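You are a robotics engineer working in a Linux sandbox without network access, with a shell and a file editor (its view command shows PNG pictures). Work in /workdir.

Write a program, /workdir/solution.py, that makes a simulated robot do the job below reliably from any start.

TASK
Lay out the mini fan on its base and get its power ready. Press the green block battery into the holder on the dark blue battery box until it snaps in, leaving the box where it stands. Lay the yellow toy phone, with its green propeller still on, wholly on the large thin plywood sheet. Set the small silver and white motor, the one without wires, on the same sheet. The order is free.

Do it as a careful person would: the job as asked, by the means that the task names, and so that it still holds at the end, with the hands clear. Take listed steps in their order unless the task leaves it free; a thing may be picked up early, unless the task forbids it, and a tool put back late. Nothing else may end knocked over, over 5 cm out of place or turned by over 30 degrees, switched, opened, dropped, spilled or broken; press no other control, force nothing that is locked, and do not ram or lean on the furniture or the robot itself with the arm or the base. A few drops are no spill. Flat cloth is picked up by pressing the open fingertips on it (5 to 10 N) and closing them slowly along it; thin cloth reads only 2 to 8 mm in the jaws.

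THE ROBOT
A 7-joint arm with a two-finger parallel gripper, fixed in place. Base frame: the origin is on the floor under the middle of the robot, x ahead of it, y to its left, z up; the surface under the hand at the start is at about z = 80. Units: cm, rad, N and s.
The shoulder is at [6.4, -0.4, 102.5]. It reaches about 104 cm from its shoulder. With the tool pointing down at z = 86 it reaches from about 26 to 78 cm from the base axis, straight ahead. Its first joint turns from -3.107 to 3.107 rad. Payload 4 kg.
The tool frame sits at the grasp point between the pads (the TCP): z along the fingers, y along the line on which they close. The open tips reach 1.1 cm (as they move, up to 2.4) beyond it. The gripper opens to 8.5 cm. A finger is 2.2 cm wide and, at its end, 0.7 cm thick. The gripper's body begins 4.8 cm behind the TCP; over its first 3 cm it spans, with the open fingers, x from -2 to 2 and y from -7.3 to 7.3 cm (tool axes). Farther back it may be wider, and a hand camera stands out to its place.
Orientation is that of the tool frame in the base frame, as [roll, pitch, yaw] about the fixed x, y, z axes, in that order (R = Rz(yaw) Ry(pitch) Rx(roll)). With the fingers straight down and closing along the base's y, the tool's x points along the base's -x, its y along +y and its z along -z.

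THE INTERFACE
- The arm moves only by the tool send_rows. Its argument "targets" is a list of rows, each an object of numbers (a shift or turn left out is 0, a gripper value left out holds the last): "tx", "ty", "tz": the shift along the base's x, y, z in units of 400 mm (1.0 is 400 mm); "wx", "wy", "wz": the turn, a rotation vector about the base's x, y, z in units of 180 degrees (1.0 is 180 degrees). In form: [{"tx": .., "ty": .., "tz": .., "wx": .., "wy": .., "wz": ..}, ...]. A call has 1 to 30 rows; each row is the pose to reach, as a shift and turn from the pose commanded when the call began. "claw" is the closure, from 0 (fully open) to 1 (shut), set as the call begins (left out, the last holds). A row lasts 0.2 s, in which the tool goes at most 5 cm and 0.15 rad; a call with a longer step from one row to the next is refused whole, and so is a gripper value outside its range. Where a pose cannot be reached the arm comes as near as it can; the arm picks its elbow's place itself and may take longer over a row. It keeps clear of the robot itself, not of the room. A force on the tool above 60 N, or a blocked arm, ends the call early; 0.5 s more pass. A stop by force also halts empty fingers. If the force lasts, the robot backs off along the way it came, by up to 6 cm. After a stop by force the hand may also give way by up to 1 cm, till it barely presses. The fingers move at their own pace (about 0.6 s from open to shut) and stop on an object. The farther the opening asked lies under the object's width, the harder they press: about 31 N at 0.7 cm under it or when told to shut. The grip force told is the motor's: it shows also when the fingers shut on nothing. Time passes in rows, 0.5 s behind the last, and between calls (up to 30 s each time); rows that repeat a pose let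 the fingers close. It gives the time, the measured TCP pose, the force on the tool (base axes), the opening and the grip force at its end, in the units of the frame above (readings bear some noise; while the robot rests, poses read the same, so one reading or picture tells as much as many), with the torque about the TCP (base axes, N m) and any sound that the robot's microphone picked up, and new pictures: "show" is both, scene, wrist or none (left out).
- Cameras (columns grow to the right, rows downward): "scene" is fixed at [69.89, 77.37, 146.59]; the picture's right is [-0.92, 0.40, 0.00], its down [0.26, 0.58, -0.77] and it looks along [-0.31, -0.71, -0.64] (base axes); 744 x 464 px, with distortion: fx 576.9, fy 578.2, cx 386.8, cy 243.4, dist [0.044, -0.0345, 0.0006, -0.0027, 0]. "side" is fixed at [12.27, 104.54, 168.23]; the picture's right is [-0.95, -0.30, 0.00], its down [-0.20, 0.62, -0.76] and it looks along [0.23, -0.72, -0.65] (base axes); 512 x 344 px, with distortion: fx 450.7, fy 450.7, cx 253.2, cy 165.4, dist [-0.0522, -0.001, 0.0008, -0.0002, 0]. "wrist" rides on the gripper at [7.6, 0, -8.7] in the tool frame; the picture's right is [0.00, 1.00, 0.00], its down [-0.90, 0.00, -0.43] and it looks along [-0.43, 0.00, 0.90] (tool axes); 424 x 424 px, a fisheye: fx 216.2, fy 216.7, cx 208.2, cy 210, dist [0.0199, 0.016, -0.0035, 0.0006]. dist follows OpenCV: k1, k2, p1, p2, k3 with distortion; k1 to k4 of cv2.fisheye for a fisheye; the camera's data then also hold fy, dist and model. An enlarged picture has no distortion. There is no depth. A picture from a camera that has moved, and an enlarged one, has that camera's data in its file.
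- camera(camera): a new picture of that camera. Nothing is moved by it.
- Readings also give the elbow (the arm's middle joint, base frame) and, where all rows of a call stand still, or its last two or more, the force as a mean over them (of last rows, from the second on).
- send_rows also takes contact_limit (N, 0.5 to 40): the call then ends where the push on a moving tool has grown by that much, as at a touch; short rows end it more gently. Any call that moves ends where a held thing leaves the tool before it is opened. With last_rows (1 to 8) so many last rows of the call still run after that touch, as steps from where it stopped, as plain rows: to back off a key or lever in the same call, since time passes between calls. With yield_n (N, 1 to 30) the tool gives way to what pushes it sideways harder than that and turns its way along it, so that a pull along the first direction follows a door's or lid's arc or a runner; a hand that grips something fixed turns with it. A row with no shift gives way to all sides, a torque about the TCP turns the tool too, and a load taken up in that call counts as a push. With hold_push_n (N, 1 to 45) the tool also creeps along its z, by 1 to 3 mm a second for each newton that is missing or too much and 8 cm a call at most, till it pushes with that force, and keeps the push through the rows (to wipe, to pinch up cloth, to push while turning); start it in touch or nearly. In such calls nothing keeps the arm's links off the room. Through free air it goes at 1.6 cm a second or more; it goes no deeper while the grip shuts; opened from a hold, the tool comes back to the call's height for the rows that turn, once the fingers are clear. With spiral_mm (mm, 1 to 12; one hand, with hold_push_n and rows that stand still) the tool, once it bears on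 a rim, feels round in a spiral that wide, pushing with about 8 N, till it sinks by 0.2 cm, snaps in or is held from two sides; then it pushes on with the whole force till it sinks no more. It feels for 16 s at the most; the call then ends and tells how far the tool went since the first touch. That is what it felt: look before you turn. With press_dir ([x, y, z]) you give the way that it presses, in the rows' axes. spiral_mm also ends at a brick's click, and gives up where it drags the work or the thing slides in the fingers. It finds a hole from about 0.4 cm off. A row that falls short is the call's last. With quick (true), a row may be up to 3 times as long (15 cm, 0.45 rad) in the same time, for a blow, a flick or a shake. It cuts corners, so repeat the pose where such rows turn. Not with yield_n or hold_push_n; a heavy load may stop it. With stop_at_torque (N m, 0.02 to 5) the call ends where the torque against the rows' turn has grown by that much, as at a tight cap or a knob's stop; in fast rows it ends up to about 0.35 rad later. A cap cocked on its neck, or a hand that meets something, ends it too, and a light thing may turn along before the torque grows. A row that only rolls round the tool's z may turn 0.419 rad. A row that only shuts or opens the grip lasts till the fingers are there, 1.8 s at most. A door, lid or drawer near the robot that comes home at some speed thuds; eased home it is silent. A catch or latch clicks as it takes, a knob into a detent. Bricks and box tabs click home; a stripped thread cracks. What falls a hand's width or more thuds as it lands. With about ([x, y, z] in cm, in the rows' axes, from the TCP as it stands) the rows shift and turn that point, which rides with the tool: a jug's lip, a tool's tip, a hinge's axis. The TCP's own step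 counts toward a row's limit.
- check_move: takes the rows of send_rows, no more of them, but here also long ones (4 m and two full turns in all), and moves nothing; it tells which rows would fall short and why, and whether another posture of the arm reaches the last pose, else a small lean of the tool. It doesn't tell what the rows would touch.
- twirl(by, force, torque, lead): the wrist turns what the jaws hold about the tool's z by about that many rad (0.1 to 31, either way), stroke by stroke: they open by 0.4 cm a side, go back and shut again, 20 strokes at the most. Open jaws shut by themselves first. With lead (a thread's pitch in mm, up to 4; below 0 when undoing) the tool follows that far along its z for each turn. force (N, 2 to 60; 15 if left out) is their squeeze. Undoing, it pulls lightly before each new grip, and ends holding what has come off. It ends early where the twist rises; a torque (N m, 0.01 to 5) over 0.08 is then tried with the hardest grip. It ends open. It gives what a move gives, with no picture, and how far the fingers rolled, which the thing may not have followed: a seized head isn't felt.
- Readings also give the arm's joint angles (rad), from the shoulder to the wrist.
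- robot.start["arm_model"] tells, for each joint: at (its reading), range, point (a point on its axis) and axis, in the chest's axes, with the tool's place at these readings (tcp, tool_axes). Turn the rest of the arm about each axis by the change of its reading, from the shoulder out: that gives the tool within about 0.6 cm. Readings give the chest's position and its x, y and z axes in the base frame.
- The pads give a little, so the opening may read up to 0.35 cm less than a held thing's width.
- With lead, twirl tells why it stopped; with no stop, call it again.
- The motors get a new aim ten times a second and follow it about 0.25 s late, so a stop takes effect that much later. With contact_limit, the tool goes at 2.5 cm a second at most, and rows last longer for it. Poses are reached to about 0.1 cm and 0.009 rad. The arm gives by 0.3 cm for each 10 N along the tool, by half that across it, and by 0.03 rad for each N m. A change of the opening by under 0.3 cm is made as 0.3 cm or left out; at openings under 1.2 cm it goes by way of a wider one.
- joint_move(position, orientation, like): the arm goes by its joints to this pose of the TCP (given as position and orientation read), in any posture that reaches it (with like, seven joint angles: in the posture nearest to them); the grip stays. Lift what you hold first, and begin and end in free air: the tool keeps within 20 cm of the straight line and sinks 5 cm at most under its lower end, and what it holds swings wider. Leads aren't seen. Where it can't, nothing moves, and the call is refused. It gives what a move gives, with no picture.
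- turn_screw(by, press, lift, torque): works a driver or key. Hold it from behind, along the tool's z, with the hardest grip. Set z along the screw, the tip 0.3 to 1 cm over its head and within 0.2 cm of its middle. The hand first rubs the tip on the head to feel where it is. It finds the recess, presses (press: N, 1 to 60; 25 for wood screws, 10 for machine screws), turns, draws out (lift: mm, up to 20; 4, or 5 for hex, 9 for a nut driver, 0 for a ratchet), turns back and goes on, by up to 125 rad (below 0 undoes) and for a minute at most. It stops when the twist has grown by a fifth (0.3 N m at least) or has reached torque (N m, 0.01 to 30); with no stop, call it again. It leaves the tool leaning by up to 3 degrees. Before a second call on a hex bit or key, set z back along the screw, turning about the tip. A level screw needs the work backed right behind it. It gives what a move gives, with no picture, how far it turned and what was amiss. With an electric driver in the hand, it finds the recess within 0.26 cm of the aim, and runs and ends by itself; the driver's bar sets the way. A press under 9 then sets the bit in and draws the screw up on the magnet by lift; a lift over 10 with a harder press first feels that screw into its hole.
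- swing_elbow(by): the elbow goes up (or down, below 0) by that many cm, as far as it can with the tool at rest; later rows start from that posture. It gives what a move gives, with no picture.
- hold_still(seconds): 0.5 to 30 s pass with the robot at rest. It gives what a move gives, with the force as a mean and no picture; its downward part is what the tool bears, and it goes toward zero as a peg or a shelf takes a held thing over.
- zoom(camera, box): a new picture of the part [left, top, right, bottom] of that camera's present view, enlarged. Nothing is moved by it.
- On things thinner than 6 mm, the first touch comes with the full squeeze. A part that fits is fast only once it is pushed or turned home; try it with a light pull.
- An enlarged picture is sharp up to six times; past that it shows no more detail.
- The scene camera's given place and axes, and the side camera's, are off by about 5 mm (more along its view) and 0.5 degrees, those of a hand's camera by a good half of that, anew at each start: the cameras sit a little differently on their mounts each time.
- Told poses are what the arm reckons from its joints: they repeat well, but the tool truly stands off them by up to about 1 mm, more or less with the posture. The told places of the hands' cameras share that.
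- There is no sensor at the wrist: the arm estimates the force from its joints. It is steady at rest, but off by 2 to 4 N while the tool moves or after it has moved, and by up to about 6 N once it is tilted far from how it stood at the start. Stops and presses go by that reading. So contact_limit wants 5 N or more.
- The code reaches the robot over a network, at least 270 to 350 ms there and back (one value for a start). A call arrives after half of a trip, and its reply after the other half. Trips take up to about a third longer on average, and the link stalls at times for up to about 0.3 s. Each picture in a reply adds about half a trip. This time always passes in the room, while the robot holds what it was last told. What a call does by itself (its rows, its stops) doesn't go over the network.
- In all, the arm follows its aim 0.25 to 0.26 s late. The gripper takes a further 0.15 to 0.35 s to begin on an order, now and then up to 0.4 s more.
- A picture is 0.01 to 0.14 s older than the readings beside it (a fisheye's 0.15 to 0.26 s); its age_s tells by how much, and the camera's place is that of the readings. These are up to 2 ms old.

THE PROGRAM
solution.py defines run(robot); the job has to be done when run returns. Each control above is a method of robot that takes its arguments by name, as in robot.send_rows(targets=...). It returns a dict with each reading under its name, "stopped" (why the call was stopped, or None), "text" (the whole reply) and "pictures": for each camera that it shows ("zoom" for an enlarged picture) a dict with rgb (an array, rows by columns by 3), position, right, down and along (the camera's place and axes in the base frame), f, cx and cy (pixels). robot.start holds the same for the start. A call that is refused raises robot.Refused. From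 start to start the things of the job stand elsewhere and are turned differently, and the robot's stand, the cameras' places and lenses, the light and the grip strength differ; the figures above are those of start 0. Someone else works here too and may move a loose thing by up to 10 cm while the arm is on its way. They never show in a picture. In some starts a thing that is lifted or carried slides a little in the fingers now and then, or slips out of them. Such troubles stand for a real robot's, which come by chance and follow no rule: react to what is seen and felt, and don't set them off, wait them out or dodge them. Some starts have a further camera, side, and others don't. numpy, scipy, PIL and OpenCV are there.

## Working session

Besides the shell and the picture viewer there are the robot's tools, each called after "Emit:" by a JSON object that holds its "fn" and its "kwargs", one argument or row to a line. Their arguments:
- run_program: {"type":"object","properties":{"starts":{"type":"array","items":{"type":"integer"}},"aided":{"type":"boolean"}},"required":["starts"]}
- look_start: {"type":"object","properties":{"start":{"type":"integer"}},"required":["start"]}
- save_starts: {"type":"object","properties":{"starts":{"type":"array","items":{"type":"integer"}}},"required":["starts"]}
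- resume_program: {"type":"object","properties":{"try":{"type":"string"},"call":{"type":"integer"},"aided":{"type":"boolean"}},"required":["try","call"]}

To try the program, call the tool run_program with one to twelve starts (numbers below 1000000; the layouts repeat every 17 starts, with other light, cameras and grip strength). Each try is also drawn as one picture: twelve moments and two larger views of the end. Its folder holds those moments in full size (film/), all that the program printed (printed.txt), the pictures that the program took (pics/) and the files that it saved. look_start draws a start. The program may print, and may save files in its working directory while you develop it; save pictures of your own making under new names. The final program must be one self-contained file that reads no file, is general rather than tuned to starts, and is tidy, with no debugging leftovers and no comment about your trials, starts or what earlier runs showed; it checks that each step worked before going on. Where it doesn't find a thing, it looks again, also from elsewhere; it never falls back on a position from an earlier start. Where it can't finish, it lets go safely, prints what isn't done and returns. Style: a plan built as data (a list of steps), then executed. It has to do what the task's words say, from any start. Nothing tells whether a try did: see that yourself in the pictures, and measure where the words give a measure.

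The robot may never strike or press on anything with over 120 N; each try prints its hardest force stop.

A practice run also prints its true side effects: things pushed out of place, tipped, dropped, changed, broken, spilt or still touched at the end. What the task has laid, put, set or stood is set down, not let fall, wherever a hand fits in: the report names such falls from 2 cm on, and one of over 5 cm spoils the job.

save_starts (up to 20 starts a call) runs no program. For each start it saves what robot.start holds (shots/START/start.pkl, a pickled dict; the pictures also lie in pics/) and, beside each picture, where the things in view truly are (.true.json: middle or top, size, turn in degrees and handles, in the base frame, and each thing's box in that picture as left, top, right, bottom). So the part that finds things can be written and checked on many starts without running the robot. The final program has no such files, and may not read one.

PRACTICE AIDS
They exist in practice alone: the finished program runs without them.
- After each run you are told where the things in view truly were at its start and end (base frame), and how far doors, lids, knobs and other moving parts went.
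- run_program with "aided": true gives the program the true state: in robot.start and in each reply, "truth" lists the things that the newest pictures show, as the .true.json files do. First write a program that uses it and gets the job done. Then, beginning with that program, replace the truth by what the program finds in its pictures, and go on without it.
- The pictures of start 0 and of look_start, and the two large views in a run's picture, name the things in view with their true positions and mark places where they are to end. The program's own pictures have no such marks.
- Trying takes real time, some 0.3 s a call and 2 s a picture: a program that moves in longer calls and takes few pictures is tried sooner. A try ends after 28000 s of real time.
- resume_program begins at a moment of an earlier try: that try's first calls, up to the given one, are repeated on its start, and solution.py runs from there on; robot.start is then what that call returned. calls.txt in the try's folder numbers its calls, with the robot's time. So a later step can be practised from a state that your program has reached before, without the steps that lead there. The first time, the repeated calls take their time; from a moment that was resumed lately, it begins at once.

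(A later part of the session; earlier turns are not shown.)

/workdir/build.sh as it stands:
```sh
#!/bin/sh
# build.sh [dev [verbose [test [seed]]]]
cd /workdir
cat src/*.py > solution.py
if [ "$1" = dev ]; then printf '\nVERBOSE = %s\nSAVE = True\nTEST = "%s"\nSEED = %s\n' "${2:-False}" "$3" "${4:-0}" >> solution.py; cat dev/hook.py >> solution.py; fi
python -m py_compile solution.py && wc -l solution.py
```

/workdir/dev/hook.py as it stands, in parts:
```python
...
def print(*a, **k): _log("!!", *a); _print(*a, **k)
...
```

```bash
cd /workdir; cp -r src dev/src_ctx6a; ./build.sh; grep -n "hook\|LOG\|pickle\|open(\|truth" solution.py; python -m pyflakes solution.py 2>/dev/null; awk 'length>120' solution.py | wc -l; grep -n "#" solution.py | grep -v "# ----" | cut -c1-150
```

```text
1424 solution.py
0
21:TIP = 2.4  # how far the nearly shut fingertips reach beyond the TCP
114:MAT_TONE = np.array([0.6, 1.0, 0.52], np.float32)  # the green mat under white light
123:    mount: np.ndarray  # the camera's shift and turn from its told place, in its own axes
171:        shown &= np.arctan2(-sight[..., 0], sight[..., 2]) < 1.0  # farther over, the palm is in the way
249:    size: tuple  # of the body, along its x, y and z
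250:    span: tuple  # x from, x to and half the width of the whole thing
251:    level: float  # how high its frame lies over what it rests on
252:    cell: float  # the detail needed to make it out
253:    sure: float  # the score that it reaches in a close picture
346:TERMINAL_LENGTH = 0.33  # the terminals stand out from the body's -z face
347:LARGE_PRINT = (0.45, 1.35)  # where along z the boldest lines of the label run
352:PROPPED = [about_y(slope) @ ON_FACE for slope in (-0.6, 0.6)]  # with the terminals down or up
536:CLEAR = 8.0  # an empty hand travels with all its parts this high over the table
537:CABINET_DEPTH = 17.0  # a wall cabinet hangs over so much of the back of the bench ...
538:CABINET_HEIGHT = 22.5  # ... this high over it
540:HAND = np.array(  # points on the gripper's body, its cameras and the wrist, in the tool's frame
568:        self.aim = self.pose  # the pose last commanded, which the next rows start from
767:OVERVIEWS = (  # TCP and heading of poses that show the whole bench, and others for a second look
793:        self.missed = False  # whether the last look failed
925:GAP = 0.7  # between an open pad and the thing
926:GIVE = 0.03  # how far the arm yields for each newton
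927:SLIDE = 2.2  # how far a load may have slid down between the fingers
936:    blind: bool = False  # on the way there the camera is too low for a good look
960:    source: Frame  # the thing's frame where it was picked up
961:    first_hold: Frame  # the thing's frame in the tool's when it was picked up ...
962:    hold: Frame  # ... and when it was last seen
971:        self.failed = []  # the tool's poses in grasps that did not work
1036:        widths = [grasp.width] if thing is BATTERY else thing.size[1:]  # the others may lie on either side
1110:        if above > 0.25 and self.holding:  # an early touch is only believed when it is felt again
1139:WELL = np.array([0.0, 1.15, 0.0])  # the holder's mouth in the frame of the box's top
1140:WELL_DEPTH = 1.23  # how far the battery's foot is under the top when it has snapped in
1141:ON_CATCH, ON_RIM = 0.5, 0.95  # how much higher it stands before the snap, and if it has missed
1143:FIRM_HOLD = 1.15  # after a longer slide the pads hold too little of the battery to push it home
1144:AFTER_GRIPPING, AFTER_CARRYING = (0.5, 0.3, 0.01), (0.01, 0.05, 1.0)  # its likely shift ahead, aside and up
1175:            box = bench.inspect(BOX, bench.places[BOX].origin)  # no search: the battery may hide its print
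1230:        goals += [(reluctance, resting(stance, spot[2], [*spot[:2], yaw]))  # terminals toward the robot or aside
1248:        above = arm.touch(home, 6.0)  # backing off from the push, the hand may have lifted the box
1277:        self.look_at_hold(AFTER_CARRYING)  # hanging lower than is thought, it would catch on the box
1316:        self.snapped = self.snapped or -0.35 < above < ON_CATCH / 3  # then it was home already
1410:        except (Setback, ValueError, cv2.error) as setback:  # the last two come from unusable pictures
1419:    for _ in range(2):  # the second pass makes sure that the later steps have undone nothing
```

Emit:
{"fn": "run_program", "kwargs": {
  "starts": [3001,3002,3003,3004,3005,3006,3007,3008,3009,3010,3011,3012]
}}

```text
start 3001: the program ran to its end; ended at 203 s after 118 calls; force stops 0; side effects: none; picture: runs/028_start3001/film.png
truly, at the start (base frame, cm): battery box middle [72.7, 4.6, 81.3], turned 79.0 degrees; toy phone bottle middle [61.8, 34.7, 81.0], turned 87.0 degrees; plywood sheet middle [44.6, 44.8, 80.3], turned 29.0 degrees; spare motor middle [47.0, 25.8, 80.8], turned -90.0 degrees; wood offcut middle [56.5, -18.0, 80.5], turned -35.0 degrees; wood offcut middle [58.0, -9.0, 80.5], turned -75.0 degrees; sanding block middle [61.0, -28.0, 81.5], turned -10.0 degrees; sawn pine block middle [65.0, -3.5, 81.0], turned 5.0 degrees; wood offcut middle [67.5, -17.0, 80.4], turned 5.0 degrees; rechargeable block battery middle [49.0, 13.0, 82.4], turned -90.0 degrees; wired motor middle [62.5, 12.7, 80.8], turned 90.0 degrees; pliers middle [75.3, -26.3, 80.8], turned -75.0 degrees; rechargeable block battery middle [76.9, -9.8, 80.8], turned -98.0 degrees; rechargeable block battery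 middle [77.3, -4.5, 80.8], turned -78.0 degrees
truly, at the end (base frame, cm): battery box middle [72.8, 4.5, 81.3], turned 80.0 degrees; toy phone bottle middle [48.9, 43.9, 81.6], turned -67.0 degrees; plywood sheet middle [44.6, 44.8, 80.3], turned 29.0 degrees; spare motor middle [43.1, 48.3, 81.4], turned 137.0 degrees; ringed propeller middle [41.7, 40.2, 82.2], turned -153.0 degrees; wired motor middle [62.5, 12.7, 80.8], turned 90.0 degrees; stalked bottle cap middle [43.5, 41.0, 81.6], turned 26.0 degrees; notched wooden stick middle [69.8, 34.9, 80.9], turned -90.0 degrees; white spare motor shaft middle [41.5, 47.4, 81.3], turned to -0.0 degrees (shut 0.0, open 360.0); rechargeable block battery middle [71.6, 4.7, 83.8], turned -102.0 degrees; bottle top middle [92.2, 30.3, 113.5], turned -90.0 degrees; push-on toy wheel middle [92.2, 23.6, 105.5], turned -90.0 degrees; push-on toy wheel middle [92.2, 19.6, 105.5], turned -90.0 degrees; bottle top middle [92.2, 34.3, 113.5], turned -90.0 degrees; ringed propeller middle [92.7, 32.3, 105.4], turned -90.0 degrees; small push-on pulley middle [91.9, 13.1, 105.5], turned -90.0 degrees
truly, parts that move: battery box switch slides from 0 (shut) to 8 (open) mm: -0 at the start, -0 to -0 on the way, 0 at the end; red push-in terminal turns from 0 (shut) to 90 (open) degrees: -0 at the start, -0 to -0 on the way, 0 at the end; black push-in terminal turns from 0 (shut) to 90 (open) degrees: 0 at the start, 0 to 0 on the way, 0 at the end; pinwheel pin turns from 0 (shut) to 360 (open) degrees: 0 at the start, 0 to 0.1 on the way, 0.1 at the end; wired motor shaft turns from 0 (shut) to 360 (open) degrees: 0 at the start, 0 to 0 on the way, 0 at the end; white spare motor shaft turns from 0 (shut) to 360 (open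) degrees: -0 at the start, -0 to -0 on the way, -0 at the end
Setback in 'set the motor on the sheet': the spare motor is no longer where it was

start 3002: the program ran to its end; ended at 220 s after 112 calls; force stops 0; side effects: none; picture: runs/028_start3002/film.png
truly, at the start (base frame, cm): battery box middle [84.7, -8.0, 81.3], turned -176.0 degrees; toy phone bottle middle [61.8, 24.7, 81.0], turned 87.0 degrees; plywood sheet middle [45.5, 50.5, 80.3], turned 27.0 degrees; spare motor middle [47.0, 15.8, 80.8], turned -90.0 degrees; wood offcut middle [56.5, -28.0, 80.5], turned -35.0 degrees; wood offcut middle [58.0, -19.0, 80.5], turned -75.0 degrees; sanding block middle [61.0, -38.0, 81.5], turned -10.0 degrees; wood offcut middle [67.5, -27.0, 80.4], turned 5.0 degrees; sawn pine block middle [65.0, -13.5, 81.0], turned 5.0 degrees; rechargeable block battery middle [49.0, 3.0, 82.4], turned -90.0 degrees; pliers middle [75.3, -36.3, 80.8], turned -75.0 degrees; rechargeable block battery middle [76.9, -19.8, 80.8], turned -98.0 degrees; rechargeable block battery middle [77.3, -14.5, 80.8], turned -78.0 degrees; wired motor middle [62.5, 2.7, 80.8], turned 90.0 degrees; battery charger middle [86.6, -22.0, 81.4], turned -90.0 degrees
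truly, at the end (base frame, cm): battery box middle [84.9, -8.0, 81.3], turned -175.0 degrees; toy phone bottle middle [49.9, 49.6, 81.6], turned -74.0 degrees; plywood sheet middle [45.5, 50.5, 80.3], turned 27.0 degrees; spare motor middle [43.8, 53.8, 81.4], turned 27.0 degrees; notched wooden stick middle [69.8, 24.9, 80.9], turned -90.0 degrees; ringed propeller middle [42.6, 46.0, 82.2], turned -154.0 degrees; stalked bottle cap middle [44.5, 46.8, 81.6], turned 24.0 degrees; wired motor middle [62.5, 2.7, 80.8], turned 90.0 degrees; bottle top middle [92.1, 24.4, 113.5], turned -90.0 degrees; bottle top middle [92.1, 20.4, 113.5], turned -90.0 degrees; ringed propeller middle [92.6, 22.4, 105.4], turned -90.0 degrees; white spare motor shaft middle [44.7, 52.2, 81.3], turned to 0.0 degrees (shut 0.0, open 360.0); push-on toy wheel middle [92.1, 13.7, 105.5], turned -90.0 degrees; push-on toy wheel middle [92.1, 9.7, 105.5], turned -90.0 degrees; bottle top middle [96.1, 20.4, 113.5], turned -90.0 degrees; middle second parts cabinet drawer middle [96.5, 22.4, 114.7], slid to 0.0 (shut 0.0, open 12.5)
truly, parts that move: middle second parts cabinet drawer slides from 0 (shut) to 125 (open) mm: 0 at the start, 0 to 0 on the way, 0 at the end; bottom right parts cabinet drawer slides from 0 (shut) to 125 (open) mm: 0 at the start, 0 to 0 on the way, 0 at the end; middle right parts cabinet drawer slides from 0 (shut) to 125 (open) mm: 0 at the start, 0 to 0 on the way, 0 at the end; battery box switch slides from 0 (shut) to 8 (open) mm: -0 at the start, -0 to -0 on the way, 0 at the end; red push-in terminal turns from 0 (shut) to 90 (open) degrees: 0 at the start, 0 to 0 on the way, 0 at the end; black push-in terminal turns from 0 (shut) to 90 (open) degrees: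 0 at the start, 0 to 0 on the way, 0 at the end; white spare motor shaft turns from 0 (shut) to 360 (open) degrees: -0 at the start, -0 to -0 on the way, 0 at the end; glue gun trigger slides from 0 (shut) to 12 (open) mm: -0 at the start, -0 to -0 on the way, -0 at the end

start 3003: the program ran to its end; ended at 214 s after 104 calls; force stops 0; side effects: none; picture: runs/028_start3003/film.png
truly, at the start (base frame, cm): battery box middle [70.0, 0.1, 81.3], turned 10.0 degrees; toy phone bottle middle [61.8, 29.7, 81.0], turned 87.0 degrees; plywood sheet middle [45.2, 49.1, 80.3], turned -42.0 degrees; spare motor middle [47.0, 20.8, 80.8], turned -90.0 degrees; rechargeable block battery middle [49.0, 8.0, 82.4], turned -90.0 degrees; stalked bottle cap middle [62.1, 23.6, 81.0], turned 89.0 degrees; ringed propeller middle [61.9, 21.6, 81.6], turned -90.0 degrees
truly, at the end (base frame, cm): battery box middle [70.0, 0.1, 81.3], turned 9.0 degrees; toy phone bottle middle [41.6, 48.6, 81.6], turned 159.0 degrees; plywood sheet middle [45.2, 49.1, 80.3], turned -42.0 degrees; spare motor middle [51.6, 48.2, 81.4], turned -32.0 degrees; ringed propeller middle [47.5, 43.0, 82.2], turned -44.0 degrees; pinwheel pin middle [47.5, 43.0, 82.2], turned to 0.0 degrees (shut 0.0, open 360.0); notched wooden stick middle [69.8, 29.9, 80.9], turned -90.0 degrees; stalked bottle cap middle [46.1, 44.5, 81.6], turned 135.0 degrees; wired motor middle [62.5, 7.7, 80.8], turned 90.0 degrees; white spare motor shaft middle [52.2, 46.5, 81.3], turned to -0.0 degrees (shut 0.0, open 360.0); bottle top middle [92.2, 25.3, 113.5], turned -90.0 degrees; bottle top middle [92.2, 29.3, 113.5], turned -90.0 degrees; rechargeable block battery middle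 [69.8, 1.2, 83.8], turned -170.0 degrees; push-on toy wheel middle [92.2, 18.6, 105.5], turned -90.0 degrees; ringed propeller middle [92.7, 27.3, 105.4], turned -90.0 degrees; push-on toy wheel middle [92.2, 14.6, 105.5], turned -90.0 degrees
truly, parts that move: middle second parts cabinet drawer slides from 0 (shut) to 125 (open) mm: 0 at the start, 0 to 0 on the way, 0 at the end; bottom second parts cabinet drawer slides from 0 (shut) to 125 (open) mm: 0 at the start, 0 to 0 on the way, 0 at the end; battery box switch slides from 0 (shut) to 8 (open) mm: -0 at the start, -0 to -0 on the way, -0 at the end; black push-in terminal turns from 0 (shut) to 90 (open) degrees: -0 at the start, -0 to -0 on the way, 0 at the end; red push-in terminal turns from 0 (shut) to 90 (open) degrees: 0 at the start, 0 to 0 on the way, 0 at the end; wired motor shaft turns from 0 (shut) to 360 (open) degrees: 0 at the start, 0 to 0 on the way, 0 at the end; glue gun trigger slides from 0 (shut) to 12 (open) mm: -0 at the start, -0 to -0 on the way, -0 at the end; pinwheel pin turns from 0 (shut) to 360 (open) degrees: 0 at the start, 0 to 0.2 on the way, 0 at the end

start 3004: the program ran to its end; ended at 199 s after 105 calls; force stops 0; side effects: none; picture: runs/028_start3004/film.png
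truly, at the start (base frame, cm): battery box middle [65.5, -0.2, 81.3], turned -163.0 degrees; toy phone bottle middle [56.8, 29.7, 81.0], turned 87.0 degrees; plywood sheet middle [41.3, 35.5, 80.3], turned -38.0 degrees; spare motor middle [42.0, 20.8, 80.8], turned -90.0 degrees; rechargeable block battery middle [44.0, 8.0, 82.4], turned -90.0 degrees; wood offcut middle [53.0, -14.0, 80.5], turned -75.0 degrees; sawn pine block middle [60.0, -8.5, 81.0], turned 5.0 degrees; wired motor middle [57.5, 7.7, 80.8], turned 90.0 degrees; red push-in terminal middle [63.7, 2.5, 80.9], turned to 0.0 degrees (shut 0.0, open 90.0); black push-in terminal middle [65.4, 3.1, 80.9], turned to -0.0 degrees (shut 0.0, open 90.0); wood offcut middle [51.5, -23.0, 80.5], turned -35.0 degrees; ringed propeller middle [56.9, 21.7, 81.6], turned -90.0 degrees; wood offcut middle [62.5, -22.0, 80.4], turned 5.0 degrees; rechargeable block battery middle [72.3, -9.5, 80.8], turned -78.0 degrees; rechargeable block battery middle [71.9, -14.8, 80.8], turned -98.0 degrees; stalked bottle cap middle [57.1, 23.6, 81.0], turned 89.0 degrees
truly, at the end (base frame, cm): battery box middle [65.4, -0.2, 81.3], turned -162.0 degrees; toy phone bottle middle [41.2, 39.2, 81.6], turned 2.0 degrees; plywood sheet middle [41.3, 35.5, 80.3], turned -38.0 degrees; spare motor middle [35.3, 35.3, 81.4], turned -167.0 degrees; ringed propeller middle [47.5, 34.2, 82.2], turned -39.0 degrees; stalked bottle cap middle [46.0, 35.5, 81.6], turned 140.0 degrees; notched wooden stick middle [64.8, 29.9, 80.9], turned -90.0 degrees; bottle top middle [87.1, 25.4, 113.5], turned -90.0 degrees; bottle top middle [87.1, 29.4, 113.5], turned -90.0 degrees; white spare motor shaft middle [36.8, 34.2, 81.3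], turned to -0.0 degrees (shut 0.0, open 360.0); wired motor middle [57.5, 7.7, 80.8], turned 90.0 degrees; ringed propeller middle [87.6, 27.4, 105.4], turned -90.0 degrees; push-on toy wheel middle [87.1, 18.7, 105.5], turned -90.0 degrees; push-on toy wheel middle [87.1, 14.7, 105.5], turned -90.0 degrees; bottle top middle [91.1, 25.4, 113.5], turned -90.0 degrees; small push-on pulley middle [86.8, 8.2, 105.5], turned -90.0 degrees
truly, parts that move: red push-in terminal turns from 0 (shut) to 90 (open) degrees: 0 at the start, 0 to 0 on the way, 0 at the end; black push-in terminal turns from 0 (shut) to 90 (open) degrees: -0 at the start, -0 to -0 on the way, 0 at the end; battery box switch slides from 0 (shut) to 8 (open) mm: -0 at the start, -0 to -0 on the way, -0 at the end; white spare motor shaft turns from 0 (shut) to 360 (open) degrees: -0 at the start, -0 to -0 on the way, -0 at the end; pinwheel pin turns from 0 (shut) to 360 (open) degrees: 0 at the start, 0 to 0.8 on the way, 0.8 at the end; glue gun trigger slides from 0 (shut) to 12 (open) mm: -0 at the start, -0 to -0 on the way, -0 at the end

start 3005: the program ran to its end; ended at 208 s after 104 calls; force stops 0; side effects: none; picture: runs/028_start3005/film.png
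truly, at the start (base frame, cm): battery box middle [70.0, 7.7, 81.3], turned 178.0 degrees; toy phone bottle middle [56.8, 29.7, 81.0], turned 87.0 degrees; plywood sheet middle [34.5, 56.6, 80.3], turned -68.0 degrees; spare motor middle [42.0, 20.8, 80.8], turned -90.0 degrees
truly, at the end (base frame, cm): battery box middle [70.0, 7.7, 81.3], turned 178.0 degrees; toy phone bottle middle [31.1, 57.8, 81.6], turned 142.0 degrees; plywood sheet middle [34.5, 56.6, 80.3], turned -68.0 degrees; spare motor middle [40.0, 53.3, 81.4], turned -42.0 degrees; notched wooden stick middle [64.8, 29.9, 80.9], turned -90.0 degrees; bottle top middle [87.2, 25.3, 113.5], turned -90.0 degrees; bottle top middle [87.2, 29.3, 113.5], turned -90.0 degrees; wired motor middle [57.5, 7.7, 80.8], turned 90.0 degrees; ringed propeller middle [87.7, 27.3, 105.4], turned -90.0 degrees; push-on toy wheel middle [87.2, 18.6, 105.5], turned -90.0 degrees; push-on toy wheel middle [87.2, 14.6, 105.5], turned -90.0 degrees; white motor lead middle [56.4, 4.7, 80.9]; blue motor lead middle [58.3, 4.4, 80.9]; rechargeable block battery middle [70.0, 6.6, 83.8], turned 178.0 degrees; steel axle middle [90.7, 18.8, 113.0], turned 90.0 degrees; small push-on pulley middle [86.9, 8.1, 105.5], turned -90.0 degrees
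truly, parts that move: battery box switch slides from 0 (shut) to 8 (open) mm: -0 at the start, -0 to -0 on the way, -0 at the end; red push-in terminal turns from 0 (shut) to 90 (open) degrees: 0 at the start, 0 to 0 on the way, 0 at the end; black push-in terminal turns from 0 (shut) to 90 (open) degrees: -0 at the start, -0 to -0 on the way, 0 at the end; pinwheel pin turns from 0 (shut) to 360 (open) degrees: 0 at the start, 0 to 0.6 on the way, 0.6 at the end; white spare motor shaft turns from 0 (shut) to 360 (open) degrees: -0 at the start, -0 to -0 on the way, -0 at the end; glue gun trigger slides from 0 (shut) to 12 (open) mm: -0 at the start, -0 to -0 on the way, -0 at the end

start 3006: the program ran to its end; ended at 181 s after 105 calls; force stops 0; side effects: none; picture: runs/028_start3006/film.png
truly, at the start (base frame, cm): battery box middle [66.1, 0.1, 81.3], turned -177.0 degrees; toy phone bottle middle [56.8, 24.7, 81.0], turned 87.0 degrees; plywood sheet middle [32.2, 30.2, 80.3], turned -33.0 degrees; spare motor middle [42.0, 15.8, 80.8], turned -90.0 degrees; wood offcut middle [53.0, -19.0, 80.5], turned -75.0 degrees; wood offcut middle [51.5, -28.0, 80.5], turned -35.0 degrees; sawn pine block middle [60.0, -13.5, 81.0], turned 5.0 degrees; wood offcut middle [62.5, -27.0, 80.4], turned 5.0 degrees; sanding block middle [56.0, -38.0, 81.5], turned -10.0 degrees; rechargeable block battery middle [71.9, -19.8, 80.8], turned -98.0 degrees; pliers middle [70.3, -36.3, 80.8], turned -75.0 degrees; rechargeable block battery middle [72.3, -14.5, 80.8], turned -78.0 degrees; rechargeable block battery middle [44.0, 3.0, 82.4], turned -90.0 degrees; wired motor middle [57.5, 2.7, 80.8], turned 90.0 degrees; battery box switch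 middle [66.1, 1.4, 83.0], slid to -0.0 (shut 0.0, open 0.8); red push-in terminal middle [65.1, 3.2, 80.9], turned to -0.0 degrees (shut 0.0, open 90.0)
truly, at the end (base frame, cm): battery box middle [66.2, 0.1, 81.3], turned -177.0 degrees; toy phone bottle middle [31.8, 33.9, 81.6], turned -101.0 degrees; plywood sheet middle [32.2, 30.2, 80.3], turned -33.0 degrees; spare motor middle [26.3, 29.5, 81.4], turned 79.0 degrees; ringed propeller middle [38.4, 29.4, 82.2], turned -34.0 degrees; notched wooden stick middle [64.8, 24.9, 80.9], turned -90.0 degrees; stalked bottle cap middle [36.9, 30.6, 81.6], turned 149.0 degrees; bottle top middle [87.1, 24.4, 113.5], turned -90.0 degrees; bottle top middle [87.1, 20.4, 113.5], turned -90.0 degrees; ringed propeller middle [87.6, 22.4, 105.4], turned -90.0 degrees; push-on toy wheel middle [87.1, 13.7, 105.5], turned -90.0 degrees; wired motor middle [57.5, 2.7, 80.8], turned 90.0 degrees; push-on toy wheel middle [87.1, 9.7, 105.5], turned -90.0 degrees; bottle top middle [91.1, 24.4, 113.5], turned -90.0 degrees; white spare motor shaft middle [27.8, 28.5, 81.3], turned to -0.0 degrees (shut 0.0, open 360.0); bottle top middle [91.1, 20.4, 113.5], turned -90.0 degrees
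truly, parts that move: battery box switch slides from 0 (shut) to 8 (open) mm: -0 at the start, -0 to -0 on the way, 0 at the end; red push-in terminal turns from 0 (shut) to 90 (open) degrees: -0 at the start, -0 to -0 on the way, 0 at the end; black push-in terminal turns from 0 (shut) to 90 (open) degrees: 0 at the start, 0 to 0 on the way, 0 at the end; white spare motor shaft turns from 0 (shut) to 360 (open) degrees: -0 at the start, -0 to -0 on the way, -0 at the end; wired motor shaft turns from 0 (shut) to 360 (open) degrees: 0 at the start, 0 to 0 on the way, 0 at the end; pinwheel pin turns from 0 (shut) to 360 (open) degrees: 0 at the start, 0 to 0.9 on the way, 0.7 at the end

start 3007: the program ran to its end; ended at 209 s after 106 calls; force stops 0; side effects: none; picture: runs/028_start3007/film.png
truly, at the start (base frame, cm): battery box middle [70.9, 0.5, 81.3], turned 105.0 degrees; toy phone bottle middle [61.8, 29.7, 81.0], turned 87.0 degrees; plywood sheet middle [35.0, 21.1, 80.3], turned -86.0 degrees; spare motor middle [47.0, 20.8, 80.8], turned -90.0 degrees; rechargeable block battery middle [49.0, 8.0, 82.4], turned -90.0 degrees; ringed propeller middle [61.9, 21.6, 81.6], turned -90.0 degrees; stalked bottle cap middle [62.1, 23.6, 81.0], turned 89.0 degrees; wired motor middle [62.5, 7.7, 80.8], turned 90.0 degrees; notched wooden stick middle [69.8, 29.9, 80.9], turned -90.0 degrees; white motor lead middle [61.4, 4.7, 80.9]
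truly, at the end (base frame, cm): battery box middle [70.9, 0.5, 81.3], turned 105.0 degrees; toy phone bottle middle [37.7, 24.6, 81.6], turned -153.0 degrees; plywood sheet middle [35.0, 21.1, 80.3], turned -86.0 degrees; spare motor middle [31.7, 15.5, 81.4], turned 26.0 degrees; stalked bottle cap middle [38.2, 18.6, 81.6], turned 99.0 degrees; ringed propeller middle [38.1, 16.6, 82.2], turned -87.0 degrees; notched wooden stick middle [69.8, 29.9, 80.9], turned -90.0 degrees; wired motor middle [62.5, 7.7, 80.8], turned 90.0 degrees; white motor lead middle [61.4, 4.7, 80.9]; white spare motor shaft middle [31.9, 13.7, 81.3], turned to -0.0 degrees (shut 0.0, open 360.0); blue motor lead middle [63.3, 4.4, 80.9]; push-on toy wheel middle [92.2, 18.6, 105.5], turned -90.0 degrees; rechargeable block battery middle [69.8, 0.2, 83.8], turned -75.0 degrees; push-on toy wheel middle [92.2, 14.6, 105.5], turned -90.0 degrees; battery box switch middle [72.2, 0.8, 83.0], slid to -0.0 (shut 0.0, open 0.8); small push-on pulley middle [91.9, 8.1, 105.5], turned -90.0 degrees
truly, parts that move: battery box switch slides from 0 (shut) to 8 (open) mm: -0 at the start, -0 to -0 on the way, -0 at the end; black push-in terminal turns from 0 (shut) to 90 (open) degrees: 0 at the start, 0 to 0 on the way, 0 at the end; red push-in terminal turns from 0 (shut) to 90 (open) degrees: 0 at the start, 0 to 0 on the way, 0 at the end; middle second parts cabinet drawer slides from 0 (shut) to 125 (open) mm: 0 at the start, 0 to 0 on the way, 0 at the end; white spare motor shaft turns from 0 (shut) to 360 (open) degrees: -0 at the start, -0 to -0 on the way, -0 at the end; pinwheel pin turns from 0 (shut) to 360 (open) degrees: 0 at the start, 0 to 0.2 on the way, 0.2 at the end

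start 3008: the program ran to its end; ended at 414 s after 209 calls; force stops 0; side effects: none; picture: runs/028_start3008/film.png
truly, at the start (base frame, cm): battery box middle [62.9, 1.3, 81.3], turned 55.0 degrees; toy phone bottle middle [51.8, 24.7, 81.0], turned 87.0 degrees; plywood sheet middle [22.9, 41.5, 80.3], turned -90.0 degrees; spare motor middle [37.0, 15.8, 80.8], turned -90.0 degrees; rechargeable block battery middle [39.0, 3.0, 82.4], turned -90.0 degrees; wired motor middle [52.5, 2.7, 80.8], turned 90.0 degrees; ringed propeller middle [51.9, 16.7, 81.6], turned -90.0 degrees; stalked bottle cap middle [52.1, 18.6, 81.0], turned 89.0 degrees; sawn pine block middle [55.0, -13.5, 81.0], turned 5.0 degrees; wood offcut middle [48.0, -19.0, 80.5], turned -75.0 degrees; notched wooden stick middle [59.8, 24.9, 80.9], turned -90.0 degrees; push-on toy wheel middle [82.1, 9.7, 105.5], turned -90.0 degrees; medium push-on pulley middle [82.1, -1.1, 105.5], turned -90.0 degrees; push-on toy wheel middle [82.1, 13.7, 105.5], turned -90.0 degrees; aa battery middle [83.7, 3.3, 113.6], turned 0.0 degrees; aa battery middle [83.7, 0.8, 113.6], turned 0.0 degrees
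truly, at the end (base frame, cm): battery box middle [62.9, 1.4, 81.3], turned 54.0 degrees; toy phone bottle middle [20.2, 39.2, 81.6], turned 27.0 degrees; plywood sheet middle [22.9, 41.5, 80.3], turned -90.0 degrees; spare motor middle [26.8, 36.4, 81.4], turned -140.0 degrees; bottle top middle [82.1, 24.4, 113.5], turned -90.0 degrees; bottle top middle [82.1, 20.4, 113.5], turned -90.0 degrees; ringed propeller middle [82.6, 22.4, 105.4], turned -90.0 degrees; notched wooden stick middle [59.8, 24.9, 80.9], turned -90.0 degrees; push-on toy wheel middle [82.1, 13.7, 105.5], turned -90.0 degrees; push-on toy wheel middle [82.1, 9.7, 105.5], turned -90.0 degrees; bottle top middle [86.1, 20.4, 113.5], turned -90.0 degrees; middle second parts cabinet drawer middle [86.5, 22.4, 114.7], slid to 0.0 (shut 0.0, open 12.5); bottom second parts cabinet drawer middle [86.5, 22.4, 107.0], slid to 0.0 (shut 0.0, open 12.5); lolly stick middle [86.7, 30.0, 113.0], turned 0.0 degrees; lolly stick middle [86.7, 31.5, 113.0], turned 0.0 degrees; wooden dowel middle [86.1, 24.5, 120.9], turned 0.0 degrees
truly, parts that move: middle right parts cabinet drawer slides from 0 (shut) to 125 (open) mm: 0 at the start, 0 to 0 on the way, 0 at the end; bottom right parts cabinet drawer slides from 0 (shut) to 125 (open) mm: 0 at the start, 0 to 0 on the way, 0 at the end; middle second parts cabinet drawer slides from 0 (shut) to 125 (open) mm: 0 at the start, 0 to 0 on the way, 0 at the end; bottom second parts cabinet drawer slides from 0 (shut) to 125 (open) mm: 0 at the start, 0 to 0 on the way, 0 at the end; battery box switch slides from 0 (shut) to 8 (open) mm: -0 at the start, -0 to -0 on the way, -0 at the end; red push-in terminal turns from 0 (shut) to 90 (open) degrees: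 -0 at the start, -0 to -0 on the way, 0 at the end; black push-in terminal turns from 0 (shut) to 90 (open) degrees: 0 at the start, 0 to 0 on the way, 0 at the end; wired motor shaft turns from 0 (shut) to 360 (open) degrees: 0 at the start, 0 to 0 on the way, 0 at the end
Setback in 'press the battery into the holder until it snaps in': stopped in row 7: the held thing left the tool; the commanded pose is now the measured one
Setback in 'press the battery into the holder until it snaps in': stopped in row 3: the held thing left the tool; the commanded pose is now the measured one
Setback in 'press the battery into the holder until it snaps in': stopped in row 2: the held thing left the tool; the commanded pose is now the measured one

start 3009: the program ran to its end; ended at 233 s after 113 calls; force stops 0; side effects: none; picture: runs/028_start3009/film.png
truly, at the start (base frame, cm): battery box middle [65.3, 6.8, 81.3], turned -160.0 degrees; toy phone bottle middle [56.8, 29.7, 81.0], turned 87.0 degrees; plywood sheet middle [42.2, 36.3, 80.3], turned -111.0 degrees; spare motor middle [42.0, 20.8, 80.8], turned -90.0 degrees; rechargeable block battery middle [44.0, 8.0, 82.4], turned -90.0 degrees; wired motor middle [57.5, 7.7, 80.8], turned 90.0 degrees; ringed propeller middle [56.9, 21.7, 81.6], turned -90.0 degrees; blue motor lead middle [58.3, 4.4, 80.9]; battery box switch middle [64.9, 8.0, 83.0], slid to -0.0 (shut 0.0, open 0.8); stalked bottle cap middle [57.1, 23.6, 81.0], turned 89.0 degrees; red push-in terminal middle [63.4, 9.4, 80.9], turned to 0.0 degrees (shut 0.0, open 90.0); black push-in terminal middle [65.1, 10.0, 80.9], turned to -0.0 degrees (shut 0.0, open 90.0); sawn pine block middle [60.0, -8.5, 81.0],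 turned 5.0 degrees; wood offcut middle [53.0, -14.0, 80.5], turned -75.0 degrees; notched wooden stick middle [64.8, 29.9, 80.9], turned -90.0 degrees
truly, at the end (base frame, cm): battery box middle [65.3, 6.8, 81.3], turned -159.0 degrees; toy phone bottle middle [38.8, 34.9, 81.6], turned 104.0 degrees; plywood sheet middle [42.2, 36.3, 80.3], turned -111.0 degrees; spare motor middle [44.0, 30.1, 81.4], turned -89.0 degrees; white spare motor shaft middle [43.4, 28.4, 81.3], turned to -0.0 degrees (shut 0.0, open 360.0); notched wooden stick middle [64.8, 29.9, 80.9], turned -90.0 degrees; stalked bottle cap middle [40.9, 40.6, 81.6], turned -114.0 degrees; bottle top middle [87.1, 29.4, 113.5], turned -90.0 degrees; ringed propeller middle [41.9, 42.4, 82.2], turned 68.0 degrees; battery box switch middle [64.9, 8.0, 83.0], slid to 0.0 (shut 0.0, open 0.8); wired motor middle [57.5, 7.7, 80.8], turned 90.0 degrees; ringed propeller middle [87.6, 27.4, 105.4], turned -90.0 degrees; push-on toy wheel middle [87.1, 18.7, 105.5], turned -90.0 degrees; red push-in terminal middle [63.4, 9.4, 80.9], turned to 0.0 degrees (shut 0.0, open 90.0); rechargeable block battery middle [65.7, 5.7, 83.8], turned -160.0 degrees; black push-in terminal middle [65.0, 10.0, 80.9], turned to 0.0 degrees (shut 0.0, open 90.0)
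truly, parts that move: battery box switch slides from 0 (shut) to 8 (open) mm: -0 at the start, -0 to -0 on the way, 0 at the end; red push-in terminal turns from 0 (shut) to 90 (open) degrees: 0 at the start, 0 to 0 on the way, 0 at the end; black push-in terminal turns from 0 (shut) to 90 (open) degrees: -0 at the start, -0 to -0 on the way, 0 at the end; wired motor shaft turns from 0 (shut) to 360 (open) degrees: 0 at the start, 0 to 0 on the way, 0 at the end; white spare motor shaft turns from 0 (shut) to 360 (open) degrees: -0 at the start, -0 to -0 on the way, -0 at the end; pinwheel pin turns from 0 (shut) to 360 (open) degrees: 0 at the start, 0 to 1 on the way, 1 at the end; glue gun trigger slides from 0 (shut) to 12 (open) mm: -0 at the start, -0 to -0 on the way, -0 at the end

start 3010: the program ran to its end; ended at 208 s after 104 calls; force stops 0; side effects: none; picture: runs/028_start3010/film.png
truly, at the start (base frame, cm): battery box middle [69.6, 1.3, 81.3], turned 147.0 degrees; toy phone bottle middle [51.8, 29.7, 81.0], turned 87.0 degrees; plywood sheet middle [31.1, 52.1, 80.3], turned -140.0 degrees; spare motor middle [37.0, 20.8, 80.8], turned -90.0 degrees; rechargeable block battery middle [39.0, 8.0, 82.4], turned -90.0 degrees; wired motor middle [52.5, 7.7, 80.8], turned 90.0 degrees; ringed propeller middle [51.9, 21.6, 81.6], turned -90.0 degrees; stalked bottle cap middle [52.1, 23.6, 81.0], turned 89.0 degrees; sawn pine block middle [55.0, -8.5, 81.0], turned 5.0 degrees; wood offcut middle [48.0, -14.0, 80.5], turned -75.0 degrees; medium push-on pulley middle [82.2, 3.9, 105.5], turned -90.0 degrees; red push-in terminal middle [70.5, 4.4, 80.9], turned to -0.0 degrees (shut 0.0, open 90.0); push-on toy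 wheel middle [82.2, 14.6, 105.5], turned -90.0 degrees; black push-in terminal middle [72.1, 3.4, 80.9], turned to 0.0 degrees (shut 0.0, open 90.0); notched wooden stick middle [59.8, 29.9, 80.9], turned -90.0 degrees; push-on toy wheel middle [82.2, 18.6, 105.5], turned -90.0 degrees
truly, at the end (base frame, cm): battery box middle [69.6, 1.2, 81.3], turned 147.0 degrees; toy phone bottle middle [27.6, 52.7, 81.6], turned -175.0 degrees; plywood sheet middle [31.1, 52.1, 80.3], turned -140.0 degrees; spare motor middle [37.4, 52.3, 81.4], turned -25.0 degrees; bottle top middle [82.2, 25.3, 113.5], turned -90.0 degrees; bottle top middle [82.2, 29.3, 113.5], turned -90.0 degrees; ringed propeller middle [82.7, 27.3, 105.4], turned -90.0 degrees; push-on toy wheel middle [82.2, 18.6, 105.5], turned -90.0 degrees; push-on toy wheel middle [82.2, 14.6, 105.5], turned -90.0 degrees; notched wooden stick middle [59.8, 29.9, 80.9], turned -90.0 degrees; bottle top middle [86.2, 25.3, 113.5], turned -90.0 degrees; bottle top middle [86.2, 29.3, 113.5], turned -90.0 degrees; steel axle middle [85.7, 16.8, 113.0], turned -92.0 degrees; middle second parts cabinet drawer middle [86.5, 27.3, 114.7], slid to 0.0 (shut 0.0, open 12.5); small push-on pulley middle [81.9, 8.1, 105.5], turned -90.0 degrees; bottom second parts cabinet drawer middle [86.5, 27.3, 107.0], slid to 0.0 (shut 0.0, open 12.5)
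truly, parts that move: red push-in terminal turns from 0 (shut) to 90 (open) degrees: -0 at the start, -0 to -0 on the way, 0 at the end; black push-in terminal turns from 0 (shut) to 90 (open) degrees: 0 at the start, 0 to 0 on the way, 0 at the end; middle second parts cabinet drawer slides from 0 (shut) to 125 (open) mm: 0 at the start, 0 to 0 on the way, 0 at the end; bottom second parts cabinet drawer slides from 0 (shut) to 125 (open) mm: 0 at the start, 0 to 0 on the way, 0 at the end; battery box switch slides from 0 (shut) to 8 (open) mm: -0 at the start, -0 to -0 on the way, -0 at the end; glue gun trigger slides from 0 (shut) to 12 (open) mm: -0 at the start, -0 to -0 on the way, -0 at the end; bottom left parts cabinet drawer slides from 0 (shut) to 125 (open) mm: 0 at the start, 0 to 0 on the way, 0 at the end; pinwheel pin turns from 0 (shut) to 360 (open) degrees: 0 at the start, 0 to 0.4 on the way, 0.4 at the end

start 3011: the program ran to its end; ended at 322 s after 181 calls; force stops 0; side effects: none; picture: runs/028_start3011/film.png
truly, at the start (base frame, cm): battery box middle [64.4, 1.8, 81.3], turned -8.0 degrees; toy phone bottle middle [56.8, 29.7, 81.0], turned 87.0 degrees; plywood sheet middle [42.7, 45.6, 80.3], turned 97.0 degrees; spare motor middle [42.0, 20.8, 80.8], turned -90.0 degrees; wood offcut middle [51.5, -23.0, 80.5], turned -35.0 degrees; wood offcut middle [53.0, -14.0, 80.5], turned -75.0 degrees; sanding block middle [56.0, -33.0, 81.5], turned -10.0 degrees; sawn pine block middle [60.0, -8.5, 81.0], turned 5.0 degrees; wood offcut middle [62.5, -22.0, 80.4], turned 5.0 degrees; rechargeable block battery middle [44.0, 8.0, 82.4], turned -90.0 degrees; battery box switch middle [64.2, 0.5, 83.0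], slid to -0.0 (shut 0.0, open 0.8); wired motor middle [57.5, 7.7, 80.8], turned 90.0 degrees; rechargeable block battery middle [71.9, -14.8, 80.8], turned -98.0 degrees; pliers middle [70.3, -31.3, 80.8], turned -75.0 degrees; rechargeable block battery middle [72.3, -9.5, 80.8], turned -78.0 degrees
truly, at the end (base frame, cm): battery box middle [64.4, 1.8, 81.3], turned -8.0 degrees; toy phone bottle middle [45.3, 48.3, 81.6], turned 67.0 degrees; plywood sheet middle [42.7, 45.6, 80.3], turned 97.0 degrees; spare motor middle [39.5, 39.9, 81.4], turned -108.0 degrees; ringed propeller middle [45.9, 40.3, 82.2], turned -85.0 degrees; notched wooden stick middle [64.8, 29.9, 80.9], turned -90.0 degrees; bottle top middle [87.1, 25.4, 113.5], turned -90.0 degrees; bottle top middle [87.1, 29.4, 113.5], turned -90.0 degrees; white spare motor shaft middle [39.6, 38.1, 81.3], turned to -0.0 degrees (shut 0.0, open 360.0); stalked bottle cap middle [45.9, 42.3, 81.6], turned 93.0 degrees; wired motor middle [57.5, 7.7, 80.8], turned 90.0 degrees; ringed propeller middle [87.6, 27.4, 105.4], turned -90.0 degrees; push-on toy wheel middle [87.1, 18.7, 105.5], turned -90.0 degrees; push-on toy wheel middle [87.1, 14.7, 105.5], turned -90.0 degrees; rechargeable block battery middle [64.6, 2.9, 83.8], turned 171.0 degrees; small push-on pulley middle [86.8, 8.2, 105.5], turned -90.0 degrees
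truly, parts that move: battery box switch slides from 0 (shut) to 8 (open) mm: -0 at the start, -0 to -0 on the way, -0 at the end; middle second parts cabinet drawer slides from 0 (shut) to 125 (open) mm: 0 at the start, 0 to 0 on the way, 0 at the end; red push-in terminal turns from 0 (shut) to 90 (open) degrees: 0 at the start, 0 to 0 on the way, 0 at the end; black push-in terminal turns from 0 (shut) to 90 (open) degrees: 0 at the start, 0 to 0 on the way, 0 at the end; wired motor shaft turns from 0 (shut) to 360 (open) degrees: 0 at the start, 0 to 0 on the way, 0 at the end; glue gun trigger slides from 0 (shut) to 12 (open) mm: -0 at the start, -0 to -0 on the way, -0 at the end; pinwheel pin turns from 0 (shut) to 360 (open) degrees: 0 at the start, 0 to 1.6 on the way, 1.6 at the end; white spare motor shaft turns from 0 (shut) to 360 (open) degrees: -0 at the start, -0 to -0 on the way, -0 at the end
Setback in 'press the battery into the holder until it snaps in': stopped in row 2: the held thing left the tool; the commanded pose is now the measured one
Setback in 'press the battery into the holder until it snaps in': stopped in row 2: the held thing left the tool; the commanded pose is now the measured one

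start 3012: the program ran to its end; ended at 194 s after 105 calls; force stops 0; side effects: none; picture: runs/028_start3012/film.png
truly, at the start (base frame, cm): battery box middle [73.9, 3.6, 81.3], turned 119.0 degrees; toy phone bottle middle [61.8, 29.7, 81.0], turned 87.0 degrees; plywood sheet middle [46.9, 55.5, 80.3], turned -17.0 degrees; spare motor middle [47.0, 20.8, 80.8], turned -90.0 degrees; wood offcut middle [58.0, -14.0, 80.5], turned -75.0 degrees; rechargeable block battery middle [49.0, 8.0, 82.4], turned -90.0 degrees; wood offcut middle [56.5, -23.0, 80.5], turned -35.0 degrees; sawn pine block middle [65.0, -8.5, 81.0], turned 5.0 degrees; wired motor middle [62.5, 7.7, 80.8], turned 90.0 degrees; wood offcut middle [67.5, -22.0, 80.4], turned 5.0 degrees; sanding block middle [61.0, -33.0, 81.5], turned -10.0 degrees; rechargeable block battery middle [76.9, -14.8, 80.8], turned -98.0 degrees; rechargeable block battery middle [77.3, -9.5, 80.8], turned -78.0 degrees
truly, at the end (base frame, cm): battery box middle [73.9, 3.6, 81.3], turned 119.0 degrees; toy phone bottle middle [43.1, 53.8, 81.6], turned -40.0 degrees; plywood sheet middle [46.9, 55.5, 80.3], turned -17.0 degrees; spare motor middle [43.2, 60.5, 81.4], turned 163.0 degrees; notched wooden stick middle [69.8, 29.9, 80.9], turned -90.0 degrees; wired motor middle [62.5, 7.7, 80.8], turned 90.0 degrees; ringed propeller middle [50.7, 51.1, 82.2], turned -20.0 degrees; bottle top middle [92.2, 25.3, 113.5], turned -90.0 degrees; bottle top middle [92.2, 29.3, 113.5], turned -90.0 degrees; stalked bottle cap middle [48.8, 51.9, 81.6], turned 159.0 degrees; push-on toy wheel middle [92.2, 18.6, 105.5], turned -90.0 degrees; ringed propeller middle [92.7, 27.3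, 105.4], turned -90.0 degrees; rechargeable block battery middle [72.9, 3.1, 83.8], turned -61.0 degrees; push-on toy wheel middle [92.2, 14.6, 105.5], turned -90.0 degrees; small push-on pulley middle [91.9, 8.1, 105.5], turned -90.0 degrees; bottle top middle [96.2, 25.3, 113.5], turned -90.0 degrees
truly, parts that move: red push-in terminal turns from 0 (shut) to 90 (open) degrees: -0 at the start, -0 to -0 on the way, 0 at the end; battery box switch slides from 0 (shut) to 8 (open) mm: -0 at the start, -0 to -0 on the way, 0 at the end; black push-in terminal turns from 0 (shut) to 90 (open) degrees: -0 at the start, -0 to -0 on the way, 0 at the end; glue gun trigger slides from 0 (shut) to 12 (open) mm: -0 at the start, -0 to -0 on the way, -0 at the end; pinwheel pin turns from 0 (shut) to 360 (open) degrees: 0 at the start, -0.2 to 0.1 on the way, -0.2 at the end; white spare motor shaft turns from 0 (shut) to 360 (open) degrees: -0 at the start, -0 to -0 on the way, -0 at the end
```

```bash
cd /workdir; ls runs/028_start3002/film runs/028_start3002/pics | head -40; python - <<'E'
from PIL import Image
import glob
for f in sorted(glob.glob('runs/028_start3002/film/*'))[-4:]:
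    try: print(f, Image.open(f).size)
    except Exception as e: print(f, open(f).read()[:600])
E
ls runs/028_start3002/pics | tail -8; tail -12 runs/028_start3002/calls.txt
```

```text
runs/028_start3002/film:
00_0s.png
01_18s.png
02_34s.png
03_46s.png
04_64s.png
05_80s.png
06_96s.png
07_118s.png
08_140s.png
09_157s.png
10_190s.png
11_220s.png

runs/028_start3002/pics:
000_scene.json
000_scene.png
000_side.json
000_side.png
000_wrist.json
000_wrist.png
004_wrist.json
004_wrist.png
007_wrist.json
007_wrist.png
010_wrist.json
010_wrist.png
012_zoom.json
012_zoom.png
015_zoom.json
015_zoom.png
018_zoom.json
018_zoom.png
020_zoom.json
020_zoom.png
023_zoom.json
023_zoom.png
025_zoom.json
025_zoom.png
029_zoom.json
runs/028_start3002/film/08_140s.png (640, 400)
runs/028_start3002/film/09_157s.png (640, 400)
runs/028_start3002/film/10_190s.png (640, 400)
runs/028_start3002/film/11_220s.png (640, 400)
133_zoom.json
133_zoom.png
135_zoom.json
135_zoom.png
137_zoom.json
137_zoom.png
140_zoom.json
140_zoom.png
101 201.0 s send_rows
102 201.4 s zoom
103 204.4 s send_rows
104 204.7 s zoom
105 207.1 s send_rows
106 207.4 s zoom
107 210.6 s send_rows
108 210.9 s zoom
109 213.1 s send_rows
110 213.4 s zoom
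111 218.9 s send_rows
112 219.9 s send_rows
```

View /workdir/runs/028_start3008/film.png

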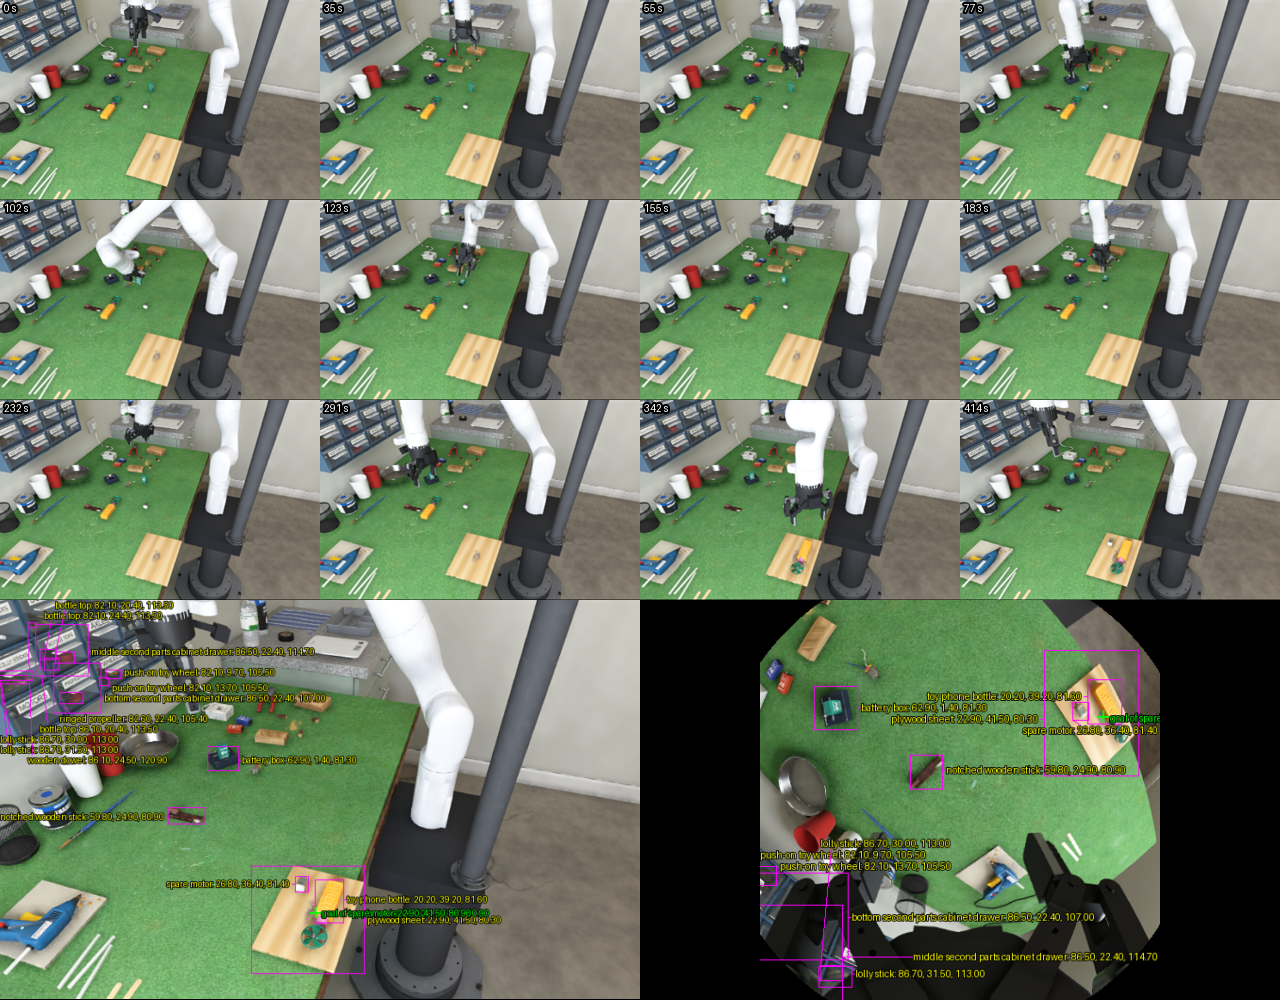

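```bash
cd /workdir; cat > dev/ends.py <<'E'
import sys,glob
from PIL import Image, ImageDraw
run=sys.argv[1]; fs=sorted(glob.glob(f'/workdir/runs/{run}_*/film.png'))
W=Image.new('RGB',(400*4,400*((len(fs)+3)//4)))
for i,f in enumerate(fs):
    im=Image.open(f).convert('RGB').crop((760,600,1160,1000)); ImageDraw.Draw(im).text((4,4),f.split('/')[-2],fill='white'); W.paste(im,(400*(i%4),400*(i//4)))
W.save('/workdir/dev/o.png')
E
python dev/ends.py 028; python - <<'E'
import numpy as np
D={3001:((44.6,44.8,29),(48.9,43.9),(41.7,40.2),(43.1,48.3)),3002:((45.5,50.5,27),(49.9,49.6),(42.6,46.0),(43.8,53.8)),
3003:((45.2,49.1,-42),(41.6,48.6),(47.5,43.0),(51.6,48.2)),3004:((41.3,35.5,-38),(41.2,39.2),(47.5,34.2),(35.3,35.3)),
3005:((34.5,56.6,-68),(31.1,57.8),None,(40.0,53.3)),3006:((32.2,30.2,-33),(31.8,33.9),(38.4,29.4),(26.3,29.5)),
3007:((35.0,21.1,-86),(37.7,24.6),(38.1,16.6),(31.7,15.5)),3008:((22.9,41.5,-90),(20.2,39.2),None,(26.8,36.4)),
3009:((42.2,36.3,-111),(38.8,34.9),(41.9,42.4),(44.0,30.1)),3010:((31.1,52.1,-140),(27.6,52.7),None,(37.4,52.3)),
3011:((42.7,45.6,97),(45.3,48.3),(45.9,40.3),(39.5,39.9)),3012:((46.9,55.5,-17),(43.1,53.8),(50.7,51.1),(43.2,60.5))}
for s,(sh,ph,pr,mo) in D.items():
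    a=np.radians(sh[2]); R=np.array([[np.cos(a),np.sin(a)],[-np.sin(a),np.cos(a)]]); loc=lambda p:R@(np.array(p)-sh[:2])
    m=lambda p,r:round(float((np.array([10,7.5])-np.abs(loc(p))-r).min()),1)
    print(s,'phone body',m(ph,np.array([4.8,1.7])),'propeller',pr and m(pr,2.3),'motor',m(mo,2.3))
E
```

```text
3001 phone body 1.9 propeller 2.6 motor 1.4
3002 phone body 1.7 propeller 2.5 motor 1.5
3003 phone body 2.9 propeller 1.9 motor 1.6
3004 phone body 2.8 propeller 2.0 motor 1.3
3005 phone body 2.8 propeller None motor 1.3
3006 phone body 2.8 propeller 2.1 motor 1.4
3007 phone body 1.9 propeller 2.4 motor 1.5
3008 phone body 2.9 propeller None motor 1.3
3009 phone body 2.7 propeller 2.1 motor 1.3
3010 phone body 2.9 propeller None motor 1.3
3011 phone body 2.8 propeller 2.0 motor 1.3
3012 phone body 2.1 propeller 2.1 motor 1.5
```

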